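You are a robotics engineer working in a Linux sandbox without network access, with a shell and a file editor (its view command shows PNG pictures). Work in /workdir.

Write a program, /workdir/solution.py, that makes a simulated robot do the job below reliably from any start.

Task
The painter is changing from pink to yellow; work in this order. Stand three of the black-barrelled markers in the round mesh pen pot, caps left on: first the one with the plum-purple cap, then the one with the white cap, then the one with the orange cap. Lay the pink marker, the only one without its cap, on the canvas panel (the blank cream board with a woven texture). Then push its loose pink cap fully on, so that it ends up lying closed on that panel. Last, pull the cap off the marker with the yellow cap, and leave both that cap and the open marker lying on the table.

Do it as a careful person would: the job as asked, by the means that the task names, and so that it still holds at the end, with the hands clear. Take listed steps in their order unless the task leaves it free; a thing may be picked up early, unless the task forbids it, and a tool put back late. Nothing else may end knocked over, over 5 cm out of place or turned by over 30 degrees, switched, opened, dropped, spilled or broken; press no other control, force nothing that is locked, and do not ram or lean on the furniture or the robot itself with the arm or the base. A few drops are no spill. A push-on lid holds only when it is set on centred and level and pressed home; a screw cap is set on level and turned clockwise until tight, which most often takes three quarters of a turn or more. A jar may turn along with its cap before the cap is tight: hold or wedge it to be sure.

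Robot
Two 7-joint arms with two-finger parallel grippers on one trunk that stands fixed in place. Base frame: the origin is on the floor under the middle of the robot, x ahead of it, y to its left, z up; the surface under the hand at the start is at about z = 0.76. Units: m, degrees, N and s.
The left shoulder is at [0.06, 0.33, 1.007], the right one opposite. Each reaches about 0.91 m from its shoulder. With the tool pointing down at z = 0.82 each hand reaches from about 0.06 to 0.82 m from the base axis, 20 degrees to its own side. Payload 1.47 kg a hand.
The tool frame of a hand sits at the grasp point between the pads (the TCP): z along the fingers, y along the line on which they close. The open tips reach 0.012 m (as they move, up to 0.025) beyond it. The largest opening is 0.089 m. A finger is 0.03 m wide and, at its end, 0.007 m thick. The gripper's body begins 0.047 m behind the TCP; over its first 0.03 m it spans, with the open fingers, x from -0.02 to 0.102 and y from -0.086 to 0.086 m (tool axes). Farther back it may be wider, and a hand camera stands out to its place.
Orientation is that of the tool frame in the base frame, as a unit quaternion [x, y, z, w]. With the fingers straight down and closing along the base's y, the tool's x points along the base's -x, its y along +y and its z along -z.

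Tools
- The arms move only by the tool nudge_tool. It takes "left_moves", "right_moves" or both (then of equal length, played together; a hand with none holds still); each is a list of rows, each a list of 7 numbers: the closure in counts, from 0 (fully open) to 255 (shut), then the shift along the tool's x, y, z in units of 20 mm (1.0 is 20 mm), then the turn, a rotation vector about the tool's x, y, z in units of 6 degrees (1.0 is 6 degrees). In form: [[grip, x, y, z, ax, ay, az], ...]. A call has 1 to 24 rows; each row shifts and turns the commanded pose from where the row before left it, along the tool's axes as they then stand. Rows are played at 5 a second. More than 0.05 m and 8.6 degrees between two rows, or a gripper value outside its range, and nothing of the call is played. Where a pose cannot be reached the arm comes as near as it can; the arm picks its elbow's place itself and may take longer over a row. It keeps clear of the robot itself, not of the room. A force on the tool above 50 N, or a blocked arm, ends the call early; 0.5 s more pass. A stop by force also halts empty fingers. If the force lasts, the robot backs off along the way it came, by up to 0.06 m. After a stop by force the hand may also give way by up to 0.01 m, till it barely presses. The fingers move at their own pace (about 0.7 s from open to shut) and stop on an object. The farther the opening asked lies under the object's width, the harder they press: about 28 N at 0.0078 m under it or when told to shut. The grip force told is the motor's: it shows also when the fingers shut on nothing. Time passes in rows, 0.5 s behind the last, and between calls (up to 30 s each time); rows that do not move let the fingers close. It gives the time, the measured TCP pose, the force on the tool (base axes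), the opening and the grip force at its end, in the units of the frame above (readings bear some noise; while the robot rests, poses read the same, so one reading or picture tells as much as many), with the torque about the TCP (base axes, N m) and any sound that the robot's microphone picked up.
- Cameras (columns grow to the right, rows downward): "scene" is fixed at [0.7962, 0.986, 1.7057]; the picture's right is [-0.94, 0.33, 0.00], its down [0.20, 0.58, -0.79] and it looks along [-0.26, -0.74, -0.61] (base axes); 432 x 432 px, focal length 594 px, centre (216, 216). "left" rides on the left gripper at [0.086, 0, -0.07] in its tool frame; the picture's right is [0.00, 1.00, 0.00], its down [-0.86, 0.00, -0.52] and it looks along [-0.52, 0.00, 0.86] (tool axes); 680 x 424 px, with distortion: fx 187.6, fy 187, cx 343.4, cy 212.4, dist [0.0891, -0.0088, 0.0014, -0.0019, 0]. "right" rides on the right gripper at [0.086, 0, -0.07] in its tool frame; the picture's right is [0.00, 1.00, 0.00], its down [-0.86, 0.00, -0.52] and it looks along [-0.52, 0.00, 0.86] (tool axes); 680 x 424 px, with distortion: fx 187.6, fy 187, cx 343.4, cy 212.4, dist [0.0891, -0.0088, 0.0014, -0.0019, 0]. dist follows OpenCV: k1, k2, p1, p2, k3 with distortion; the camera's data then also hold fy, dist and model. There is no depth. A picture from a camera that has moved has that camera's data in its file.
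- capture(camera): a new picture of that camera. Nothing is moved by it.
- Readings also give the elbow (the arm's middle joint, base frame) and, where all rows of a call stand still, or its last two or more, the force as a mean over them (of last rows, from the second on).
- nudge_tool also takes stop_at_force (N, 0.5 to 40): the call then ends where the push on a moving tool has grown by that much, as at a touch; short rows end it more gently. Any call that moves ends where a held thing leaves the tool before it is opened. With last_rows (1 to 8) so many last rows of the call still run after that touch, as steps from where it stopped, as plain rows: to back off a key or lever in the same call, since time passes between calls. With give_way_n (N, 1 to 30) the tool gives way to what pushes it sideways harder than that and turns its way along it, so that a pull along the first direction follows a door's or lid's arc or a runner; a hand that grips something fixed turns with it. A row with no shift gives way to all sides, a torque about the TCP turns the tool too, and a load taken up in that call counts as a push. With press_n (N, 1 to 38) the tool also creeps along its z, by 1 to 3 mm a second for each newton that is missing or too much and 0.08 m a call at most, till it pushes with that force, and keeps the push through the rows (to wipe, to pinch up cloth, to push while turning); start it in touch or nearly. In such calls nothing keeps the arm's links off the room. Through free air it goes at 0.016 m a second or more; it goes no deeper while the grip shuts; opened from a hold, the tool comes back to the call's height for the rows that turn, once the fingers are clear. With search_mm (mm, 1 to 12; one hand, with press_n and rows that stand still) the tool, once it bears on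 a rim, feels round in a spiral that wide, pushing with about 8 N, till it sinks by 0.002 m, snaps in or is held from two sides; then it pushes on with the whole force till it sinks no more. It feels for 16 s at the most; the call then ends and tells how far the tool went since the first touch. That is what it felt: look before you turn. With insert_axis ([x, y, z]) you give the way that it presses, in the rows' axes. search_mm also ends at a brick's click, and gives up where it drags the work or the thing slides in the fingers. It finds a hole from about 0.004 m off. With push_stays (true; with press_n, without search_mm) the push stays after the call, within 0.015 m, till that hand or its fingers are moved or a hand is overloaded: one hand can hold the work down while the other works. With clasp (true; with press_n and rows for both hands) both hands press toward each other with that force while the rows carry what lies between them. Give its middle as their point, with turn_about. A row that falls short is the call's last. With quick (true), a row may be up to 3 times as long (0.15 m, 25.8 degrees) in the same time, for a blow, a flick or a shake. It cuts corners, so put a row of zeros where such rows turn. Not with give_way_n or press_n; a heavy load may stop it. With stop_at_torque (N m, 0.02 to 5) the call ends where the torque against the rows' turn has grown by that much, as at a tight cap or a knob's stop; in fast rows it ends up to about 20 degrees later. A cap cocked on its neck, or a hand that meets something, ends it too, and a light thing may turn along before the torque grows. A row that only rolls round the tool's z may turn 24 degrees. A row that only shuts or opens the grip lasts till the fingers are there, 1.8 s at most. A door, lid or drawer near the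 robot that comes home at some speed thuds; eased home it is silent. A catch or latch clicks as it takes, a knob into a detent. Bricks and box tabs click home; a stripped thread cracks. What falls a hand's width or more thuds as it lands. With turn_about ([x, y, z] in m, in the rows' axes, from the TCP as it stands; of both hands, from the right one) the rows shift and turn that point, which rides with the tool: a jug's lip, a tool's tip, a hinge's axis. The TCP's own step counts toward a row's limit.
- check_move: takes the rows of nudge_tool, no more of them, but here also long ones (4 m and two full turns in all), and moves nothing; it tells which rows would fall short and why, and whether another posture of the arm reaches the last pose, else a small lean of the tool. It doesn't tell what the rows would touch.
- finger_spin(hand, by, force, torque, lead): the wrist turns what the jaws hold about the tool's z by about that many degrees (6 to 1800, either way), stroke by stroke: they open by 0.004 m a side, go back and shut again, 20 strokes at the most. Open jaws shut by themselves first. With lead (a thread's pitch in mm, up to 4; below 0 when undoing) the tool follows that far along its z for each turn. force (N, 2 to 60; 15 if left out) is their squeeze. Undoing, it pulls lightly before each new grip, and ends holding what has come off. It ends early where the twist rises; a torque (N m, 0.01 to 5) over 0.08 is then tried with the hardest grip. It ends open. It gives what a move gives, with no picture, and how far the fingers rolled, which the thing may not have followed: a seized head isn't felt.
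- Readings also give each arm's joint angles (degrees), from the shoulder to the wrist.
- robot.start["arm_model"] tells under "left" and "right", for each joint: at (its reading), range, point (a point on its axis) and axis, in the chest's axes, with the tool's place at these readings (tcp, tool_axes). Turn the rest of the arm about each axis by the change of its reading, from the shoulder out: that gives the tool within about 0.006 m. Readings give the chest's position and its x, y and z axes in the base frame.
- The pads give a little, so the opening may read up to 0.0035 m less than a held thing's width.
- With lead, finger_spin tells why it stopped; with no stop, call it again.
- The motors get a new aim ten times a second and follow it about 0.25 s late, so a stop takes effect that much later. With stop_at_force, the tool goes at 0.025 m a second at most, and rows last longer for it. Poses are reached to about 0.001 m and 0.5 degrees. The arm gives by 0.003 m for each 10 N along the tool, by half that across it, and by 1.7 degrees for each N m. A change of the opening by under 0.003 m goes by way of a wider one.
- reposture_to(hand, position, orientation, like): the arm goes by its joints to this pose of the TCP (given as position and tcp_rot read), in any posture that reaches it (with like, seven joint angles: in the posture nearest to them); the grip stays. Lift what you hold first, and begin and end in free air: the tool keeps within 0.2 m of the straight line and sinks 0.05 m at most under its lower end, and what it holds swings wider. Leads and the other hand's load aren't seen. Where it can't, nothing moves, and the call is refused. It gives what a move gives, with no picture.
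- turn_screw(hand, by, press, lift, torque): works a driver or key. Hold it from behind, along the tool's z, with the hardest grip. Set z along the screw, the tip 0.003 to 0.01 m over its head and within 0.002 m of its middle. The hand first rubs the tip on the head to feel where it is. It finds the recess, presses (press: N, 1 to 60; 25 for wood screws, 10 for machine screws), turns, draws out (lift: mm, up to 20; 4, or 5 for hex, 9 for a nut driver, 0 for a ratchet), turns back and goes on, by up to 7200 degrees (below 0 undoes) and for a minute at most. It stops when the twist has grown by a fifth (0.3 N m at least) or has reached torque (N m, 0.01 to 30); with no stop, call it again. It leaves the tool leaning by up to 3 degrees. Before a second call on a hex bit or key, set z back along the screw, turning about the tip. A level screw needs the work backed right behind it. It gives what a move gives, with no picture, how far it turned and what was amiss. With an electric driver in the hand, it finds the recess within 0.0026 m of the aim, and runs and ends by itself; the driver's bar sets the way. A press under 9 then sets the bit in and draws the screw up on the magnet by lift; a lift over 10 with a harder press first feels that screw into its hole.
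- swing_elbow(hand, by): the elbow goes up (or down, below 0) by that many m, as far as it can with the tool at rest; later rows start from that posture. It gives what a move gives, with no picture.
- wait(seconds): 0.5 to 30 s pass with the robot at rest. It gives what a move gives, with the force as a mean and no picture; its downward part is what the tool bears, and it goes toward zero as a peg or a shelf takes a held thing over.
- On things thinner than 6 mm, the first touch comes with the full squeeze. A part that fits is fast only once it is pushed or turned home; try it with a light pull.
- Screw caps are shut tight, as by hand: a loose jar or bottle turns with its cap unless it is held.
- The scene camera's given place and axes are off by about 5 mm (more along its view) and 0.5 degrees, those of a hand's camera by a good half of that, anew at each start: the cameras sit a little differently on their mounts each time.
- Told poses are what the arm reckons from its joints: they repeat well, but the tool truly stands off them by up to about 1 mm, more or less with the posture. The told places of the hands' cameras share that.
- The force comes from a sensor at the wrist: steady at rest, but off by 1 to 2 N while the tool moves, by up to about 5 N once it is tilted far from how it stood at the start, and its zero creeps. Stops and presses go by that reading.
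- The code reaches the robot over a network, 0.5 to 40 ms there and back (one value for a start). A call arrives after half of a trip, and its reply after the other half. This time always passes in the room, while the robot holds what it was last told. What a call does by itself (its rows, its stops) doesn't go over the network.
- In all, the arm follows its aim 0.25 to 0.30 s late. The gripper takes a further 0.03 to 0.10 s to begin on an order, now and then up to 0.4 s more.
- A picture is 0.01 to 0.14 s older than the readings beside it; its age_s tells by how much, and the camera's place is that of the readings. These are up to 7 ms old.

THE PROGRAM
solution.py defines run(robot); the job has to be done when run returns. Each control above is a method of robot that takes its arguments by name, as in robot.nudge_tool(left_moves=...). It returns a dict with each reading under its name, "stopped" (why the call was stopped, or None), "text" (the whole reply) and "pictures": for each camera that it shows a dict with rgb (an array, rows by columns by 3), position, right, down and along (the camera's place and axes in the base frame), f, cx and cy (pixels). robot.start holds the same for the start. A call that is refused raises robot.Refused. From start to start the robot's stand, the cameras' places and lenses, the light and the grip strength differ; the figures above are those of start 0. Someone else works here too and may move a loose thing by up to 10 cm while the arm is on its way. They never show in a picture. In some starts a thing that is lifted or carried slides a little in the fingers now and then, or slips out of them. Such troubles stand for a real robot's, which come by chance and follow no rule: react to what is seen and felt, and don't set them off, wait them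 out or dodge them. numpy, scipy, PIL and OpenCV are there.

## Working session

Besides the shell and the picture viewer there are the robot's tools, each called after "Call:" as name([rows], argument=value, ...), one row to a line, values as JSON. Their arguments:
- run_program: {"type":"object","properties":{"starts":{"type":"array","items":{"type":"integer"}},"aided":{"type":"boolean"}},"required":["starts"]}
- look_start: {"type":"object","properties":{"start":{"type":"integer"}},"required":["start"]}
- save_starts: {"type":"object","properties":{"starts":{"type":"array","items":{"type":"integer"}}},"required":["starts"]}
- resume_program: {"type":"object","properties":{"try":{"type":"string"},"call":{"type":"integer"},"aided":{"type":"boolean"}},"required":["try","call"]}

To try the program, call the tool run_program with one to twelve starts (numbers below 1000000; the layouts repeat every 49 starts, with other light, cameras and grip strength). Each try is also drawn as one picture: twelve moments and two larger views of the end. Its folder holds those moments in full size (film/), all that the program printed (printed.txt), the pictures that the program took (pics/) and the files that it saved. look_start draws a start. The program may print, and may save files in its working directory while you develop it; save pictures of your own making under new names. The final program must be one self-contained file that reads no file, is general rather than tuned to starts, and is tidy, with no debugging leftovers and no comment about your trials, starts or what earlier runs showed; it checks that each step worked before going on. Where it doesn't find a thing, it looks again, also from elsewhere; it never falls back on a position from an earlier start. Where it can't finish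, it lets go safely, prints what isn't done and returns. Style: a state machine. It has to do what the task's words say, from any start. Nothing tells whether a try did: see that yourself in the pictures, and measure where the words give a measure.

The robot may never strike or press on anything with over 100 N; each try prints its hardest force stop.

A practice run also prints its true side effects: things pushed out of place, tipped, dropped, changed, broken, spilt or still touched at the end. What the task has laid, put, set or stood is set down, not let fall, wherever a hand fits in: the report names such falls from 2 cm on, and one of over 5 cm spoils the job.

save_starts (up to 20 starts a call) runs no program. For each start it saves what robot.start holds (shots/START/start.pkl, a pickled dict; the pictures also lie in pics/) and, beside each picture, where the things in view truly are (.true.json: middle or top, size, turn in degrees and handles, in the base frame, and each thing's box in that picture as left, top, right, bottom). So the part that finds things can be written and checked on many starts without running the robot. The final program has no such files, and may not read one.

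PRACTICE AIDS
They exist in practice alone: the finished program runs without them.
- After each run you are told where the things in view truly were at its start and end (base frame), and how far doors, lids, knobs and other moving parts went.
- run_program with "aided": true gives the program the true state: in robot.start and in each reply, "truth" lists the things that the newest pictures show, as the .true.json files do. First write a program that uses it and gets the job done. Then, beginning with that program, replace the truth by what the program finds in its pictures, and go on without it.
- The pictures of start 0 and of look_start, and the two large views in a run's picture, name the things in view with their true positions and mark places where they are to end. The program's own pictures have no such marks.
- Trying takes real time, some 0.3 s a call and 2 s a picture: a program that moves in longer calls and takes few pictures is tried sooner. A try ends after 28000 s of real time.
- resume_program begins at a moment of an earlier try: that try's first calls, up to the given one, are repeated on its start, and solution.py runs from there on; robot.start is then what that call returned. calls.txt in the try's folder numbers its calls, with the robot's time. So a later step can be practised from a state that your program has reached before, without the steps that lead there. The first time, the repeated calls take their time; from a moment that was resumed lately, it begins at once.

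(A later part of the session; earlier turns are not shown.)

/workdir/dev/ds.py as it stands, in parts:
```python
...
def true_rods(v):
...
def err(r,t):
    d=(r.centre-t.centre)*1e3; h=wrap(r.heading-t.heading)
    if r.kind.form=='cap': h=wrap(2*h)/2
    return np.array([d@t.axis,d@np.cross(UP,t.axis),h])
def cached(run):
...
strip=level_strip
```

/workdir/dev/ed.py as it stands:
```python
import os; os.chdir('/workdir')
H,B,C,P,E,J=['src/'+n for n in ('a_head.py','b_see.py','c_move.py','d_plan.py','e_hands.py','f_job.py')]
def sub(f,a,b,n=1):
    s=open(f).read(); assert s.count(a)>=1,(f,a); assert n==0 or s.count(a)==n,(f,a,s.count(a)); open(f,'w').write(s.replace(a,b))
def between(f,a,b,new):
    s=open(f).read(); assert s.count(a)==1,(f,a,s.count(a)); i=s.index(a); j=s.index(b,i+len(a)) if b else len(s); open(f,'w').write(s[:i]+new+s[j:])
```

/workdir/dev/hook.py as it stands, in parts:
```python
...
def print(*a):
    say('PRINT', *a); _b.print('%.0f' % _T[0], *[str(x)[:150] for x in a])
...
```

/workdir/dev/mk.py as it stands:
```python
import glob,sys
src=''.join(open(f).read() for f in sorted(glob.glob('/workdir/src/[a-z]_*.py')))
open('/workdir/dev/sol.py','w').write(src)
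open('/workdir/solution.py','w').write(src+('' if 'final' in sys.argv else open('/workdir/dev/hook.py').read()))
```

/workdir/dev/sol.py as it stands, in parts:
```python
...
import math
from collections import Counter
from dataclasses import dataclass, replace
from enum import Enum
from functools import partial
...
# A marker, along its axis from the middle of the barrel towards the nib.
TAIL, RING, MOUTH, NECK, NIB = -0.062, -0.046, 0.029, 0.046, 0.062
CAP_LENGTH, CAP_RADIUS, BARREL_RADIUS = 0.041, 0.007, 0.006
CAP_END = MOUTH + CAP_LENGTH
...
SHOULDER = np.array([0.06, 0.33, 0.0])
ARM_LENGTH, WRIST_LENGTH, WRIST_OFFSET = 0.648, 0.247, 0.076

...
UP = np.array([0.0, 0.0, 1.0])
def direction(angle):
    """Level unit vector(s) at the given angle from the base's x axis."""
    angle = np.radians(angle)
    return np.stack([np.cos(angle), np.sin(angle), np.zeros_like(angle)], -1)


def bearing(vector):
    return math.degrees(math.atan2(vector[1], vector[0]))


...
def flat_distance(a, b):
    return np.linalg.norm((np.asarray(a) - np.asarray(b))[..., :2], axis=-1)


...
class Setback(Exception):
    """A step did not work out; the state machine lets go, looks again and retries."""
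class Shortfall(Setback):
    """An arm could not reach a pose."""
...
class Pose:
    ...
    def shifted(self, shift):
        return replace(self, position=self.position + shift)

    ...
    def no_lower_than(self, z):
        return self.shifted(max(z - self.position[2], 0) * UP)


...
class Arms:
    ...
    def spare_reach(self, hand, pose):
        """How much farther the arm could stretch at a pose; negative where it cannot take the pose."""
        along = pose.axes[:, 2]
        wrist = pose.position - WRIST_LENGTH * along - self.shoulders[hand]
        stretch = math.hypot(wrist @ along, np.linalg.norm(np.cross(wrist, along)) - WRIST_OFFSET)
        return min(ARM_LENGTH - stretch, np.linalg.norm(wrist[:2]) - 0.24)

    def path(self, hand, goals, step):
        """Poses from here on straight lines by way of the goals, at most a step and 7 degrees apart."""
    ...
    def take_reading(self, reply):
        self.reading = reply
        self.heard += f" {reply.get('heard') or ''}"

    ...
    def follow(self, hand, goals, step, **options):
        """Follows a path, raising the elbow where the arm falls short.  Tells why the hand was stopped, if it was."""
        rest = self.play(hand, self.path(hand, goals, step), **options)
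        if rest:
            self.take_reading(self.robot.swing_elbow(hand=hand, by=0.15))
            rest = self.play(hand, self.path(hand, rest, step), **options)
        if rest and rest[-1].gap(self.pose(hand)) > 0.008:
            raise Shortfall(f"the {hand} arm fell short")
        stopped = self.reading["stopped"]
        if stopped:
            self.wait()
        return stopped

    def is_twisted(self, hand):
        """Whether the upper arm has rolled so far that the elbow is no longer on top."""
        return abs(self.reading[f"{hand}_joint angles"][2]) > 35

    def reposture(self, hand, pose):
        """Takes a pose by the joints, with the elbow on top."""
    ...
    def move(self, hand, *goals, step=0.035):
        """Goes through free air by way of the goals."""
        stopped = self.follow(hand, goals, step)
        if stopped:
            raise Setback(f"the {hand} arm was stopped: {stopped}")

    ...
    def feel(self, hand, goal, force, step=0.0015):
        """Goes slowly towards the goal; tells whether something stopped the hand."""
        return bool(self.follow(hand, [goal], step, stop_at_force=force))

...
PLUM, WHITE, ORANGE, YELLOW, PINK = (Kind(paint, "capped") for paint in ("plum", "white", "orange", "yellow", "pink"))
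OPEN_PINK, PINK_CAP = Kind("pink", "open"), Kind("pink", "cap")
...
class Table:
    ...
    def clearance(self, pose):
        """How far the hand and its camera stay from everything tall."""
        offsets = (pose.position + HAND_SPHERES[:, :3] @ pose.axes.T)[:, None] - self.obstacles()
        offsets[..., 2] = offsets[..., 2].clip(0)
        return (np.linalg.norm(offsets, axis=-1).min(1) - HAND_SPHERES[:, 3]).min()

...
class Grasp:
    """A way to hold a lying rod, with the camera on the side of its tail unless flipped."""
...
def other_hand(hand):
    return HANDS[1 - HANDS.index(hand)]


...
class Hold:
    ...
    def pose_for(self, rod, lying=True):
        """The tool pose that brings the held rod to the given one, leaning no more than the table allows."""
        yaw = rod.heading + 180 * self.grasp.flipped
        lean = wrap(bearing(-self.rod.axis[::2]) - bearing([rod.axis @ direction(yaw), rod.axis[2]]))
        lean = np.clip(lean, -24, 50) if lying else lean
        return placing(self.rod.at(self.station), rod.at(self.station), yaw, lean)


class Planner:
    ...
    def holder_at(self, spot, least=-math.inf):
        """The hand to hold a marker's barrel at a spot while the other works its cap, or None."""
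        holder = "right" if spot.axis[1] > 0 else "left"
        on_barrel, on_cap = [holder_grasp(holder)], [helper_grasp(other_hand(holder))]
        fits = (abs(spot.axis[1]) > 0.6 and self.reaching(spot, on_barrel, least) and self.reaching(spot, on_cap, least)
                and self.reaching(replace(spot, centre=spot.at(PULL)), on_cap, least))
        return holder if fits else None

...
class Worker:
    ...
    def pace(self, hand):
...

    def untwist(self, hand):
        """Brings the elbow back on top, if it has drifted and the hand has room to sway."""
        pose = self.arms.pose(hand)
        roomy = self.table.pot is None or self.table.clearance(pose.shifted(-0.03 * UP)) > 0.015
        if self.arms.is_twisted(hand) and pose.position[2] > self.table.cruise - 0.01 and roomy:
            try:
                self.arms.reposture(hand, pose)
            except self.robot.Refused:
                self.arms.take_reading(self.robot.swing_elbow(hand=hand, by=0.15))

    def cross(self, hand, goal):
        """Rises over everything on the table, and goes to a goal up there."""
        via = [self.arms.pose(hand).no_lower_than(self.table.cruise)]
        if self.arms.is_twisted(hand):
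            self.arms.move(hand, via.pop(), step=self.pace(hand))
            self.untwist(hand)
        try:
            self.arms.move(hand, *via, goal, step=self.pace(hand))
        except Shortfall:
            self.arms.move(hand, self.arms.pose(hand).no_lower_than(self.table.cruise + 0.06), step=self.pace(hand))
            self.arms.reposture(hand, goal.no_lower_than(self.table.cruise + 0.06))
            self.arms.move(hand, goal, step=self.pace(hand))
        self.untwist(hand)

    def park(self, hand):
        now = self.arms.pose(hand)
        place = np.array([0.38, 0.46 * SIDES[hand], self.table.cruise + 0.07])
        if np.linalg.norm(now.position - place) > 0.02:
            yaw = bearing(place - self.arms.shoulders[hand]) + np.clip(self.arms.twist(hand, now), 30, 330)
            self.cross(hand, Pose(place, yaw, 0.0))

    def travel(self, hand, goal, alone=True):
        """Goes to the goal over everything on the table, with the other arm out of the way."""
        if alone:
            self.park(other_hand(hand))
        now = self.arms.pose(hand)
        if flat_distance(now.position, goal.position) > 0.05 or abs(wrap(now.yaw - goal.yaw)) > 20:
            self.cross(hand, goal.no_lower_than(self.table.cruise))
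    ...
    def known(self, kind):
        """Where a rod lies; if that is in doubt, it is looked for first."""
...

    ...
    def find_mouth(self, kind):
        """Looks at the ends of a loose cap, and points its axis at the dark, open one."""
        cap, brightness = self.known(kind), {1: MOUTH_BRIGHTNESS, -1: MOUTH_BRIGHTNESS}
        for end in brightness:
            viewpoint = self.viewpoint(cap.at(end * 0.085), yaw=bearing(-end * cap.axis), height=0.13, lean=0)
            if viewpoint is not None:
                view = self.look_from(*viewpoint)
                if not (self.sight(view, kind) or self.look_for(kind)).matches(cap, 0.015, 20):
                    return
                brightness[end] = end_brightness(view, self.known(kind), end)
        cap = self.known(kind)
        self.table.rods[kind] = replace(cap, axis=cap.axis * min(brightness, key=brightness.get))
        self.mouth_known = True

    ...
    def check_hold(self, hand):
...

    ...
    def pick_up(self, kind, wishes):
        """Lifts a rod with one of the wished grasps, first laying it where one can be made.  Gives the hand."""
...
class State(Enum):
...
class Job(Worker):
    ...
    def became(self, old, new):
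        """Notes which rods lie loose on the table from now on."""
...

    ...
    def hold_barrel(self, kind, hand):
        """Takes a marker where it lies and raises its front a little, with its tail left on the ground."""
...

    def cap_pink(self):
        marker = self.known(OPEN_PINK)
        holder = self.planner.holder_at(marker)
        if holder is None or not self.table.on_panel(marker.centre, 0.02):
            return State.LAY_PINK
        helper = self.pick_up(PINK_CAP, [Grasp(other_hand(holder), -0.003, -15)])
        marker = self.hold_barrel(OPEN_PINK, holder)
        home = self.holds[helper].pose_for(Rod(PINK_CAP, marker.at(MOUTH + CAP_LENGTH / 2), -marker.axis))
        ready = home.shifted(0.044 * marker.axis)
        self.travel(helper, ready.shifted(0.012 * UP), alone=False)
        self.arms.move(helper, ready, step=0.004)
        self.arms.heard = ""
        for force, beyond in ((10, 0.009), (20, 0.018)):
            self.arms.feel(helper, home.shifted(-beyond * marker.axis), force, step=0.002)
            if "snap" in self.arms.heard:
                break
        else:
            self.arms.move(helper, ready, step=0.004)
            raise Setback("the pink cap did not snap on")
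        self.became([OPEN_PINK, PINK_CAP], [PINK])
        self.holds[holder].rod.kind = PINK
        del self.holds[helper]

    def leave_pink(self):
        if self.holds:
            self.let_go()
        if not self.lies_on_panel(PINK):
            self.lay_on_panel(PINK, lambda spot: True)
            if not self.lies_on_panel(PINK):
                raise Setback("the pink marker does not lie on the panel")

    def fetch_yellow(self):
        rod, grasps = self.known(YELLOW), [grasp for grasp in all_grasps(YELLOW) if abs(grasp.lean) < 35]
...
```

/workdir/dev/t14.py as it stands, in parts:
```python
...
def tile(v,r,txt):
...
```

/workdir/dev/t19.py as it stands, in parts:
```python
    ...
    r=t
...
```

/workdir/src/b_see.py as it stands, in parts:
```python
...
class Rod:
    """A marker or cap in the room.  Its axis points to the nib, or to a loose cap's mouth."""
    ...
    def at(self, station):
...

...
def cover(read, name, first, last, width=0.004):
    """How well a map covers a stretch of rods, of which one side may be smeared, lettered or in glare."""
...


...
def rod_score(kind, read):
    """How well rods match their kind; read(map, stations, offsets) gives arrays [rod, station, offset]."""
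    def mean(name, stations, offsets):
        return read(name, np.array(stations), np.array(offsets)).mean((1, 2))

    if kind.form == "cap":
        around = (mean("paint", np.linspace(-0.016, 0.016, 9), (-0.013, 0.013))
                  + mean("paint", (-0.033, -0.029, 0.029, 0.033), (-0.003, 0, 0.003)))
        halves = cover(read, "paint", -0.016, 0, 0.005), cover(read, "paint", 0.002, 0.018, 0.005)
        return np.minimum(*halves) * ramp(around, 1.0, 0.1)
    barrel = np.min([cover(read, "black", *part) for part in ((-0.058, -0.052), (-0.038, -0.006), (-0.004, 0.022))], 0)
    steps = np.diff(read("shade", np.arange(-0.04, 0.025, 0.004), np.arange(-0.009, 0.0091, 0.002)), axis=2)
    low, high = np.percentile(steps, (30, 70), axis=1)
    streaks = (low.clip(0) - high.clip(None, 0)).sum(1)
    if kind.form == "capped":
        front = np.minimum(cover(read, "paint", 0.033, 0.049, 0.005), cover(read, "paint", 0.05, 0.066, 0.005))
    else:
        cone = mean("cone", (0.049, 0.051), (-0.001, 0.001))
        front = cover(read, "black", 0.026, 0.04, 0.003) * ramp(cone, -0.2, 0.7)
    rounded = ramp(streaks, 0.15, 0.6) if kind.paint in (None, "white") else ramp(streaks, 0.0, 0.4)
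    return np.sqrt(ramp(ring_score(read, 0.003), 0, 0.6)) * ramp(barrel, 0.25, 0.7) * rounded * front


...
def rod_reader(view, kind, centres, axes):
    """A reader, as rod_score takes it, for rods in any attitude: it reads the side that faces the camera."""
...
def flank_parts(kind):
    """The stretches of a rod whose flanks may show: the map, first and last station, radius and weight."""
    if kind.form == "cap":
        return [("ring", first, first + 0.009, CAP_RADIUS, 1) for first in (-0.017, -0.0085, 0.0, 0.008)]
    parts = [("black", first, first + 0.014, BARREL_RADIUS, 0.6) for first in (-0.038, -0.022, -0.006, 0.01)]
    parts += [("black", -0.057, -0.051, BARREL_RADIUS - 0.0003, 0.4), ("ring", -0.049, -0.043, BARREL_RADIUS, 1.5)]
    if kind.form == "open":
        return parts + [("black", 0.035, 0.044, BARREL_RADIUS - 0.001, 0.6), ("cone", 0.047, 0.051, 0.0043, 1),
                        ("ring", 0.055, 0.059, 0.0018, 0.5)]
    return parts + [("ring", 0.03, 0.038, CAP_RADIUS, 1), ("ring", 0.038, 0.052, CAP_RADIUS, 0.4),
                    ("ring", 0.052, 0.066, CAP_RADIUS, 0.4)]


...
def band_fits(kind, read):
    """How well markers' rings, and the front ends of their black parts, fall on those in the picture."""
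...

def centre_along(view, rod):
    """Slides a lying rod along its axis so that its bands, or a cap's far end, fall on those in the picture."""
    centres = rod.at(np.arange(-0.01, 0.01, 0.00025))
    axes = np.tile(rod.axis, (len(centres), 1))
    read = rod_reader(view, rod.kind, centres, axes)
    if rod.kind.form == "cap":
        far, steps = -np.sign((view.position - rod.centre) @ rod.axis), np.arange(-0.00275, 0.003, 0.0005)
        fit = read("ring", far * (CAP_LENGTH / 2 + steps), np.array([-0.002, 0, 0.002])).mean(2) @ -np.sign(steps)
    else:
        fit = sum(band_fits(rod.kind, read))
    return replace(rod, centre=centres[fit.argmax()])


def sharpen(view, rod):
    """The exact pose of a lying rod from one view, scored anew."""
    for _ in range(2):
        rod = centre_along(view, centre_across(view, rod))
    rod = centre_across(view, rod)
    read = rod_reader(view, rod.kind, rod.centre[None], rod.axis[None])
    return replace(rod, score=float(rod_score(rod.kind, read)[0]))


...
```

```bash
cd /workdir/dev; cat > /tmp/e2.py <<'EOF'
import sys; sys.path.insert(0,'/workdir/dev')
from ed import *
sub(H,'TAIL, RING, MOUTH, NECK, NIB = -0.062, -0.046, 0.029, 0.046, 0.062\nCAP_LENGTH, CAP_RADIUS, BARREL_RADIUS = 0.041,','TAIL, RING, MOUTH, NECK, NIB = -0.0615, -0.0457, 0.0275, 0.041, 0.0615\nCAP_LENGTH, CAP_RADIUS, BARREL_RADIUS = 0.04,')
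sub(B,'cover(read, "paint", 0.033, 0.049, 0.005), cover(read, "paint", 0.05, 0.066, 0.005)','cover(read, "paint", 0.031, 0.047, 0.005), cover(read, "paint", 0.048, 0.064, 0.005)')
sub(B,'mean("cone", (0.049, 0.051), (-0.001, 0.001))','mean("cone", (0.045, 0.048), (-0.001, 0.001))')
sub(B,'cover(read, "black", 0.026, 0.04, 0.003)','cover(read, "black", 0.024, 0.036, 0.003)')
sub(B,'("black", 0.035, 0.044, BARREL_RADIUS - 0.001, 0.6), ("cone", 0.047, 0.051, 0.0043, 1)','("black", 0.029, 0.038, BARREL_RADIUS - 0.001, 0.6), ("cone", 0.042, 0.046, 0.004, 0.6)')
sub(B,'("ring", 0.052, 0.066, CAP_RADIUS, 0.4)','("ring", 0.052, 0.064, CAP_RADIUS, 0.4)')
between(B,'def centre_along(view, rod):','def sharpen','''def centre_along(view, rod):
    """Slides a lying rod along its axis so that its bands, or a cap's far end, fall on those in the picture."""
    slides = np.arange(-0.01, 0.01, 0.00025)
    read = rod_reader(view, rod.kind, rod.at(slides), np.tile(rod.axis, (len(slides), 1)))
    if rod.kind.form == "cap":
        far, steps = -np.sign((view.position - rod.centre) @ rod.axis), np.arange(-0.00275, 0.003, 0.0005)
        end = far * (CAP_LENGTH / 2 + steps), np.array([-0.002, 0, 0.002])
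        fit = read("seen", *end).all((1, 2)) * (read("ring", *end).mean(2) @ -np.sign(steps)) / 6
    else:
        fit = sum(band_fits(rod.kind, read))
    return replace(rod, centre=rod.at(slides[(fit - np.abs(slides)).argmax()]))


''')
sub(C,'return min(ARM_LENGTH - stretch, np.linalg.norm(wrist[:2]) - 0.24)','return min(ARM_LENGTH - stretch, 0.4 * (np.linalg.norm(wrist[:2]) - FOLDED_ARM))')
sub(H,'ARM_LENGTH, WRIST_LENGTH, WRIST_OFFSET = 0.648, 0.247, 0.076','ARM_LENGTH, FOLDED_ARM, WRIST_LENGTH, WRIST_OFFSET = 0.648, 0.23, 0.247, 0.076')
sub(C,'"""How much farther the arm could stretch at a pose; negative where it cannot take the pose."""','"""How far a pose is from the arm\'s limits, stretched or folded; negative beyond them."""')
sub(E,'height=0.13, lean=0)','height=0.135, lean=-10)')
between(E,'    def untwist(self, hand):','    def park(self, hand):','''    def untwist(self, hand):
        """Brings the elbow back on top, if it has drifted and the hand has room to sway."""
        pose = self.arms.pose(hand)
        roomy = self.table.pot is None or self.table.clearance(pose.shifted(-0.03 * UP)) > 0.015
        if self.arms.is_twisted(hand) and pose.position[2] > self.table.cruise - 0.01 and roomy:
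            try:
                self.arms.reposture(hand, pose)
            except self.robot.Refused:
                self.arms.raise_elbow(hand)

    def unfold(self, hand):
        """Frees an arm that has run into its limits: it goes by its joints to where it has the most leeway."""
        now = self.arms.pose(hand)
        outward = direction(bearing(now.position - self.arms.shoulders[hand]))
        goals = [replace(now.shifted(shift * outward).no_lower_than(self.table.cruise + 0.06), lean=lean)
                 for shift in (0, 0.07, -0.07, 0.14, -0.14) for lean in (now.lean, 0)]
        goals.sort(key=lambda goal: -min(self.arms.spare_reach(hand, goal), 0.05))
        for way in (self.arms.reposture, self.arms.move):
            for goal in goals:
                with suppress(self.robot.Refused, Shortfall):
                    way(hand, goal)
                    return self.untwist(hand)
        raise Shortfall(f"the {hand} arm is stuck at its limits")

    def cross(self, hand, goal):
        """Rises over everything on the table, and goes to a goal up there."""
        try:
            if self.arms.is_twisted(hand):
                self.arms.move(hand, self.arms.pose(hand).no_lower_than(self.table.cruise), step=self.pace(hand))
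                self.untwist(hand)
            self.arms.move(hand, self.arms.pose(hand).no_lower_than(self.table.cruise), goal, step=self.pace(hand))
        except Shortfall:
            self.unfold(hand)
            self.arms.move(hand, goal, step=self.pace(hand))
        self.untwist(hand)

''')
sub(H,'from collections import Counter\n','from collections import Counter\nfrom contextlib import suppress\n')
sub(C,'''            self.take_reading(self.robot.swing_elbow(hand=hand, by=0.15))
''','''            self.raise_elbow(hand)
''')
sub(C,'''    def is_twisted(self, hand):''','''    def raise_elbow(self, hand):
        self.take_reading(self.robot.swing_elbow(hand=hand, by=0.15))

    def is_twisted(self, hand):''')
between(J,'    def cap_pink(self):','    def leave_pink','''    def cap_pink(self):
        marker = self.known(OPEN_PINK)
        holder = self.planner.holder_at(marker)
        if holder is None or flat_distance(marker.centre, self.table.panel) > 0.025:
            return State.LAY_PINK
        helper = self.pick_up(PINK_CAP, [Grasp(other_hand(holder), -0.003, -15)])
        marker = self.hold_barrel(OPEN_PINK, holder)
        home = self.holds[helper].pose_for(Rod(PINK_CAP, marker.at(MOUTH + CAP_LENGTH / 2), -marker.axis))
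        ready = home.shifted(0.045 * marker.axis)
        self.travel(helper, ready.shifted(0.012 * UP), alone=False)
        self.arms.move(helper, ready, step=0.004)
        if not self.push_home(helper, home, marker.axis):
            self.mouth_known = False
            self.arms.move(helper, ready, ready.shifted(0.01 * marker.axis + 0.06 * UP), step=0.006)
            raise Setback("the pink cap did not snap on")
        self.became([OPEN_PINK, PINK_CAP], [PINK])
        self.holds[holder].rod.kind = PINK
        del self.holds[helper]

    def push_home(self, hand, home, axis):
        """Slips the held cap over the nib, gently, then presses it on; tells whether it snapped."""
        self.arms.heard = ""
        if self.arms.feel(hand, home.shifted(0.024 * axis), 4, step=0.002):
            return False
        for force, beyond in ((10, 0.008), (20, 0.016)):
            self.check_hold(hand)
            self.arms.feel(hand, home.shifted(-beyond * axis), force, step=0.002)
            if "snap" in self.arms.heard:
                return True
        return False

''')
EOF
python3 /tmp/e2.py && python3 mk.py && cat t13.py && python3 t13.py 012_start5 012_start6 012_start7 012_start8 | tail -40; python3 t19.py 012_start5 205 | tail -6
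```

```text
from ds import *
from collections import defaultdict
rng=np.random.default_rng(0); tiles=[]; S=defaultdict(list)
for run in sys.argv[1:]:
  R=[]
  for v in cached(run):
    for k,t in true_rods(v).items():
        if t.centre[2]>.775: continue
        im,seen=strip(v,t,np.arange(-.07,.078,.0006)*(1 if k.form!='cap' else .45),np.arange(-.014,.014,.0006)); d=np.linalg.norm(v.position-t.centre)
        if seen.mean()<.98 or d>.33: continue
        g=replace(t,centre=t.centre+np.r_[rng.normal(0,.002,2),0],axis=direction(t.heading+rng.normal(0,2)))
        r=sharpen(v,g); R.append((v,k,t,r,d,im))
  off=np.median([r.centre-t.centre for v,k,t,r,d,im in R],0); print(run,'offset',off*1e3,len(R))
  for v,k,t,r,d,im in R:
        e=err(replace(r,centre=r.centre-off),t); S[str(k),d<.21].append(np.r_[e,r.score])
        if r.score<.45 or abs(e[1])>2.2 or abs(e[0])>4.5:
            print(len(tiles),run[4:],v.n,k,'d%.2f'%d,'%.2f'%r.score,e)
            im=(im.clip(0,1)**.7*255).astype(np.uint8)[...,::-1].copy(); cv2.putText(im,'%d'%len(tiles),(0,10),0,.4,(0,255,0)); tiles.append(im)
for k in sorted(S): a=np.array(S[k]); print(k,len(a),'mean',a.mean(0),'sd',a.std(0))
tiles=(tiles+[tiles[0]*0]*48)[:48]
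cv2.imwrite('/tmp/m.png',np.vstack([np.hstack(tiles[:24]),np.hstack(tiles[24:])]))
9 start5 423 pink cap d0.16 0.10 [-12.31  -7.73   0.24]
10 start5 430 pink cap d0.16 0.31 [-2.89  1.09 12.31]
11 start5 432 pink cap d0.16 0.22 [ -3.12 -13.27   7.87]
12 start5 439 pink cap d0.16 0.15 [2.27 2.4  1.71]
13 start5 441 pink cap d0.16 0.00 [-11.42  13.84   7.23]
14 start5 448 pink cap d0.15 0.30 [-1.78 -4.78  4.08]
15 start5 450 pink cap d0.16 0.07 [ 2.76 13.96 -7.44]
16 start5 457 pink cap d0.16 0.19 [ -1.91  16.24 -10.29]
17 start5 498 open pink marker d0.24 0.18 [3.02 0.66 1.  ]
18 start5 498 pink cap d0.15 0.00 [-12.66 -11.5  -28.62]
19 start5 541 pink cap d0.15 0.00 [-12.33   0.8   -0.58]
012_start6 offset [0.48 1.89 0.  ] 47
20 start6 9 open pink marker d0.29 0.00 [-11.89  11.13  -4.71]
21 start6 89 capped yellow marker d0.31 0.59 [-2.25 -2.35  0.61]
012_start7 offset [-0.69  0.39  0.  ] 64
22 start7 24 capped orange marker d0.28 0.98 [ 0.48 -2.32 -0.25]
23 start7 43 capped yellow marker d0.32 0.59 [-3.18 -2.2   0.68]
24 start7 43 open pink marker d0.27 0.95 [-2.45 -3.29 -1.17]
25 start7 258 capped yellow marker d0.17 0.92 [-0.83 -2.22 -0.06]
26 start7 283 yellow cap d0.28 0.95 [ 0.9  -2.61  1.31]
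012_start8 offset [-1.23 -0.07  0.  ] 46
27 start8 41 open pink marker d0.28 0.96 [-0.78 -2.29  1.21]
28 start8 153 capped yellow marker d0.31 0.65 [-3.49 -3.2   0.76]
29 start8 153 open pink marker d0.27 0.95 [-2.05 -3.45 -0.78]
30 start8 303 capped yellow marker d0.16 0.00 [-0.35  2.61 -5.1 ]
('capped orange marker', np.False_) 4 mean [ 0.06 -1.49 -0.06  0.97] sd [0.33 0.71 0.24 0.01]
('capped orange marker', np.True_) 7 mean [-0.16 -0.13 -0.28  0.98] sd [0.97 0.79 0.94 0.02]
('capped pink marker', np.False_) 6 mean [1.15 0.2  0.52 0.99] sd [0.43 0.33 0.54 0.01]
('capped plum marker', np.False_) 23 mean [ 0.09  0.03 -0.49  0.98] sd [0.53 0.36 0.39 0.02]
('capped plum marker', np.True_) 15 mean [-0.07  0.57 -0.64  0.95] sd [0.45 0.46 0.51 0.09]
('capped white marker', np.False_) 22 mean [ 0.29  0.74 -1.3   0.97] sd [0.69 0.37 0.92 0.02]
('capped white marker', np.True_) 12 mean [-0.12  0.63 -0.54  0.98] sd [0.49 0.32 0.52 0.02]
('capped yellow marker', np.False_) 11 mean [-1.54 -1.76  0.48  0.71] sd [1.21 0.69 0.17 0.12]
('capped yellow marker', np.True_) 9 mean [-0.37 -0.18 -0.14  0.69] sd [0.89 1.33 1.77 0.26]
('open pink marker', np.False_) 47 mean [-0.12 -0.49  0.18  0.91] sd [2.13 1.9  0.86 0.23]
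('open pink marker', np.True_) 40 mean [ 0.4  -0.04  0.21  0.98] sd [0.73 0.24 0.28 0.01]
('open yellow marker', np.False_) 3 mean [ 0.04 -0.06 -1.31  1.  ] sd [ 1.    0.67 12.48  0.  ]
('pink cap', np.False_) 25 mean [ 0.27  0.38 -1.57  0.86] sd [0.58 3.   2.24 0.22]
('pink cap', np.True_) 33 mean [-1.94 -0.76 -1.09  0.56] sd [5.73 6.54 8.37 0.41]
('yellow cap', np.False_) 6 mean [-0.34 -1.8  -2.27  0.86] sd [ 1.06  0.42 11.38  0.08]
[-1.25 -0.1   0.11]
[-1.25 -0.1   0.11]
[-1.25 -0.1   0.11]
[-1.25 -0.2   0.  ]
[-1.25 -0.1   0.11]
[-1.25 -0.1   0.11]
```

```bash
cd /workdir/dev; grep -hE "yellow marker \[" ../runs/012_start[678]/log.txt | grep find | cut -c1-150; cat > t22.py <<'EOF'
from ds import *
rng=np.random.default_rng(0); tiles=[]
for run in sys.argv[1:]:
  for v in cached(run):
    t=true_rods(v).get(YELLOW)
    if t is None or t.centre[2]>.775: continue
    im,seen=strip(v,t,np.arange(-.07,.078,.0003),np.arange(-.014,.014,.0003),.003); d=np.linalg.norm(v.position-t.centre)
    if seen.mean()<.9 or d>.22: continue
    out=[]
    for i in range(6):
        g=replace(t,centre=t.centre+np.r_[rng.normal(0,.002,2),0],axis=direction(t.heading+rng.normal(0,2))); r=sharpen(v,g); out.append(np.r_[err(r,t),r.score])
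    print(len(tiles),run,v.n,np.array(out).round(1).tolist())
    tiles.append((im.clip(0,1)**.7*255).astype(np.uint8)[...,::-1])
cv2.imwrite('/tmp/m.png',np.hstack(tiles[:12]))
EOF
python3 t22.py 012_start6 012_start7 012_start8 011_start1 011_start3
```

```text
  72.6    find -> <capped yellow marker [692.9, -43.2, 766.3] h56.6 e0.0 s0.88 err(0.6 0.5 -0.7) tilt89>
 463.3    find -> <capped yellow marker [693.4, -42.6, 766.3] h56.8 e0.0 s0.80 err(1.4 0.5 -0.7) tilt89>
 498.5    find -> <capped yellow marker [401.8, -361.1, 766.3] h74.1 e0.0 s0.85 err(1.0 -0.5 -0.7) tilt89>
 544.8    find -> <open yellow marker [403.8, -361.7, 765.8] h73.8 e0.0 s1.00 err(1.4 -0.4 -0.2) tilt90>
  75.9    find -> <capped yellow marker [692.6, -96.4, 766.6] h56.3 e0.0 s0.73 err(-2.2 -1.0 -0.4) tilt89>
 527.7    find -> <capped yellow marker [693.1, -93.9, 766.6] h56.4 e0.0 s0.75 err(0.1 0.0 -0.4) tilt89>
 564.0    find -> <capped yellow marker [361.4, -400.0, 766.6] h88.7 e0.0 s0.93 err(0.1 -1.4 -0.4) tilt89>
 612.8    find -> <open yellow marker [361.4, -399.2, 766.1] h88.2 e0.0 s0.99 err(-0.2 -0.4 0.1) tilt90>
  73.0    find -> <capped yellow marker [742.7, -43.6, 766.4] h56.1 e0.0 s0.80 err(0.2 0.5 -0.6) tilt89>
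 571.5    find -> <capped yellow marker [741.9, -42.5, 766.4] h56.5 e0.0 s0.84 err(0.6 1.7 -0.6) tilt89>
 607.4    find -> <capped yellow marker [439.1, -358.0, 766.4] h104.6 e0.0 s0.82 err(2.1 0.3 -0.6) tilt89>
 652.9    find -> <open yellow marker [438.2, -358.5, 765.9] h104.2 e0.0 s1.00 err(1.9 1.4 -0.1) tilt90>
0 012_start6 174 [[1.2, -0.5, 0.6, 0.6], [1.0, -0.5, 0.6, 0.7], [1.0, -0.5, 0.6, 0.6], [1.1, -0.5, 0.6, 0.6], [1.1, -0.6, 0.6, 0.6], [1.0, -0.6, 0.6, 0.7]]
1 012_start6 219 [[1.4, 0.5, 0.8, 0.8], [1.4, 0.5, 0.8, 0.8], [1.5, 0.6, 0.9, 0.8], [1.5, 0.5, 0.8, 0.8], [1.3, 0.6, 0.8, 0.8], [1.4, 0.5, 0.7, 0.8]]
2 012_start6 236 [[-0.1, -0.4, 0.1, 0.9], [-0.0, -0.4, 0.0, 0.9], [-0.0, -0.4, -0.0, 0.9], [0.0, -0.4, 0.0, 0.9], [-0.0, -0.4, 0.0, 0.9], [0.1, -0.4, -0.1, 0.9]]
3 012_start7 164 [[-0.8, 0.4, 0.5, 0.7], [-0.9, 0.4, 0.5, 0.7], [-0.7, 0.5, 0.5, 0.7], [-0.8, 0.4, 0.6, 0.7], [-0.8, 0.5, 0.5, 0.7], [-0.8, 0.5, 0.5, 0.7]]
4 012_start7 169 [[-0.4, -1.8, -1.5, 0.5], [-0.5, -1.8, -1.6, 0.5], [-0.3, -1.8, -1.5, 0.5], [-0.4, -1.8, -1.5, 0.5], [-0.5, -1.8, -1.6, 0.5], [-0.4, -1.8, -1.6, 0.5]]
5 012_start7 174 [[-0.2, 0.4, 0.6, 0.7], [-0.4, 0.3, 0.5, 0.7], [-0.2, 0.4, 0.5, 0.7], [-0.4, 0.4, 0.5, 0.7], [-0.3, 0.4, 0.4, 0.7], [-0.3, 0.3, 0.5, 0.7]]
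6 012_start7 198 [[-1.0, 0.3, 0.6, 0.6], [-0.8, 0.3, 0.8, 0.6], [-0.9, 0.3, 0.7, 0.6], [-0.8, 0.4, 0.7, 0.6], [-0.7, 0.3, 0.8, 0.6], [-0.6, 0.3, 0.7, 0.6]]
7 012_start7 241 [[0.3, -0.0, 0.5, 0.9], [0.1, 0.1, 0.5, 0.8], [0.1, 0.1, 0.7, 0.8], [0.3, -0.0, 0.5, 0.9], [0.2, 0.0, 0.6, 0.8], [0.1, 0.0, 0.5, 0.9]]
8 012_start7 258 [[-0.5, -1.4, -0.1, 0.9], [-0.5, -1.5, -0.1, 0.9], [-0.4, -1.5, -0.1, 0.9], [-0.4, -1.4, -0.1, 0.9], [-0.5, -1.5, -0.1, 0.9], [-0.6, -1.5, -0.1, 0.9]]
9 012_start8 178 [[0.9, 1.8, 0.6, 0.9], [0.9, 1.7, 0.5, 0.9], [0.8, 1.7, 0.5, 0.9], [0.8, 1.8, 0.6, 0.9], [0.8, 1.8, 0.6, 0.9], [0.7, 1.7, 0.6, 0.9]]
10 012_start8 219 [[0.2, 1.7, 0.4, 0.8], [0.3, 1.7, 0.3, 0.8], [0.3, 1.7, 0.5, 0.8], [0.2, 1.8, 0.3, 0.8], [0.2, 1.7, 0.3, 0.8], [0.2, 1.6, 0.3, 0.8]]
11 012_start8 241 [[-1.1, 0.3, 0.8, 0.8], [-1.1, 0.3, 0.7, 0.8], [-1.2, 0.3, 0.8, 0.8], [-1.2, 0.3, 0.7, 0.8], [-1.1, 0.3, 0.8, 0.8], [-1.2, 0.3, 0.7, 0.8]]
12 012_start8 286 [[0.6, 1.8, 0.4, 0.8], [0.5, 1.8, 0.4, 0.8], [0.6, 1.8, 0.5, 0.8], [0.4, 1.8, 0.5, 0.8], [0.6, 1.8, 0.4, 0.8], [0.5, 1.7, 0.4, 0.8]]
13 012_start8 303 [[-0.2, 5.2, -6.7, 0.0], [0.1, 4.3, -5.6, 0.0], [1.4, 0.4, 0.1, 0.8], [1.4, 0.3, 0.1, 0.8], [1.4, 0.3, 0.2, 0.8], [1.3, 0.4, 0.2, 0.8]]
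14 011_start1 100 [[-0.7, -0.3, 0.6, 0.9], [-0.7, -0.3, 0.6, 0.9], [-0.7, -0.3, 0.6, 0.9], [-0.5, -0.4, 0.5, 0.9], [-0.5, -0.4, 0.5, 0.9], [-0.5, -0.3, 0.4, 0.9]]
15 011_start1 138 [[-2.3, 0.5, 0.6, 0.8], [-1.9, 0.6, 0.6, 0.8], [-1.9, 0.5, 0.7, 0.8], [-1.9, 0.5, 0.6, 0.8], [-2.0, 0.6, 0.6, 0.8], [-2.1, 0.6, 0.6, 0.8]]
16 011_start1 197 [[-0.9, -0.8, -0.2, 0.9], [-0.7, -0.8, -0.1, 0.9], [-0.7, -0.8, -0.1, 0.9], [-0.8, -0.8, -0.1, 0.9], [-0.8, -0.8, -0.1, 0.9], [-0.8, -0.9, -0.1, 0.9]]
17 011_start1 205 [[-1.5, -0.2, 0.5, 0.9], [-1.5, -0.1, 0.4, 0.9], [-1.6, -0.1, 0.4, 0.9], [-1.6, -0.1, 0.6, 0.9], [-1.6, -0.2, 0.5, 0.9], [-1.7, -0.2, 0.5, 0.9]]
18 011_start1 220 [[-1.2, -0.4, 1.4, 0.8], [-1.1, -0.5, 1.3, 0.8], [-1.3, -0.4, 1.3, 0.8], [-1.3, -0.4, 1.4, 0.8], [-1.1, -0.5, 1.2, 0.8], [-1.1, -0.5, 1.3, 0.8]]
19 011_start3 352 [[-1.4, -1.6, 0.9, 0.6], [-1.2, -1.6, 0.9, 0.5], [-1.3, -1.5, 0.9, 0.6], [-1.3, -1.6, 0.9, 0.6], [-1.4, -1.6, 0.9, 0.6], [-1.3, -1.6, 0.9, 0.6]]
20 011_start3 390 [[-0.5, -0.6, 0.6, 0.9], [-0.5, -0.5, 0.7, 0.9], [-0.7, -0.5, 0.8, 0.9], [-0.5, -0.5, 0.7, 0.9], [-0.5, -0.6, 0.7, 0.9], [-0.5, -0.5, 0.7, 0.9]]
21 011_start3 406 [[-2.2, -0.5, 0.8, 0.9], [-2.3, -0.5, 0.8, 0.9], [-2.1, -0.5, 0.9, 0.9], [-2.3, -0.5, 0.8, 0.9], [-2.2, -0.5, 0.8, 0.9], [-2.2, -0.5, 0.9, 0.9]]
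```

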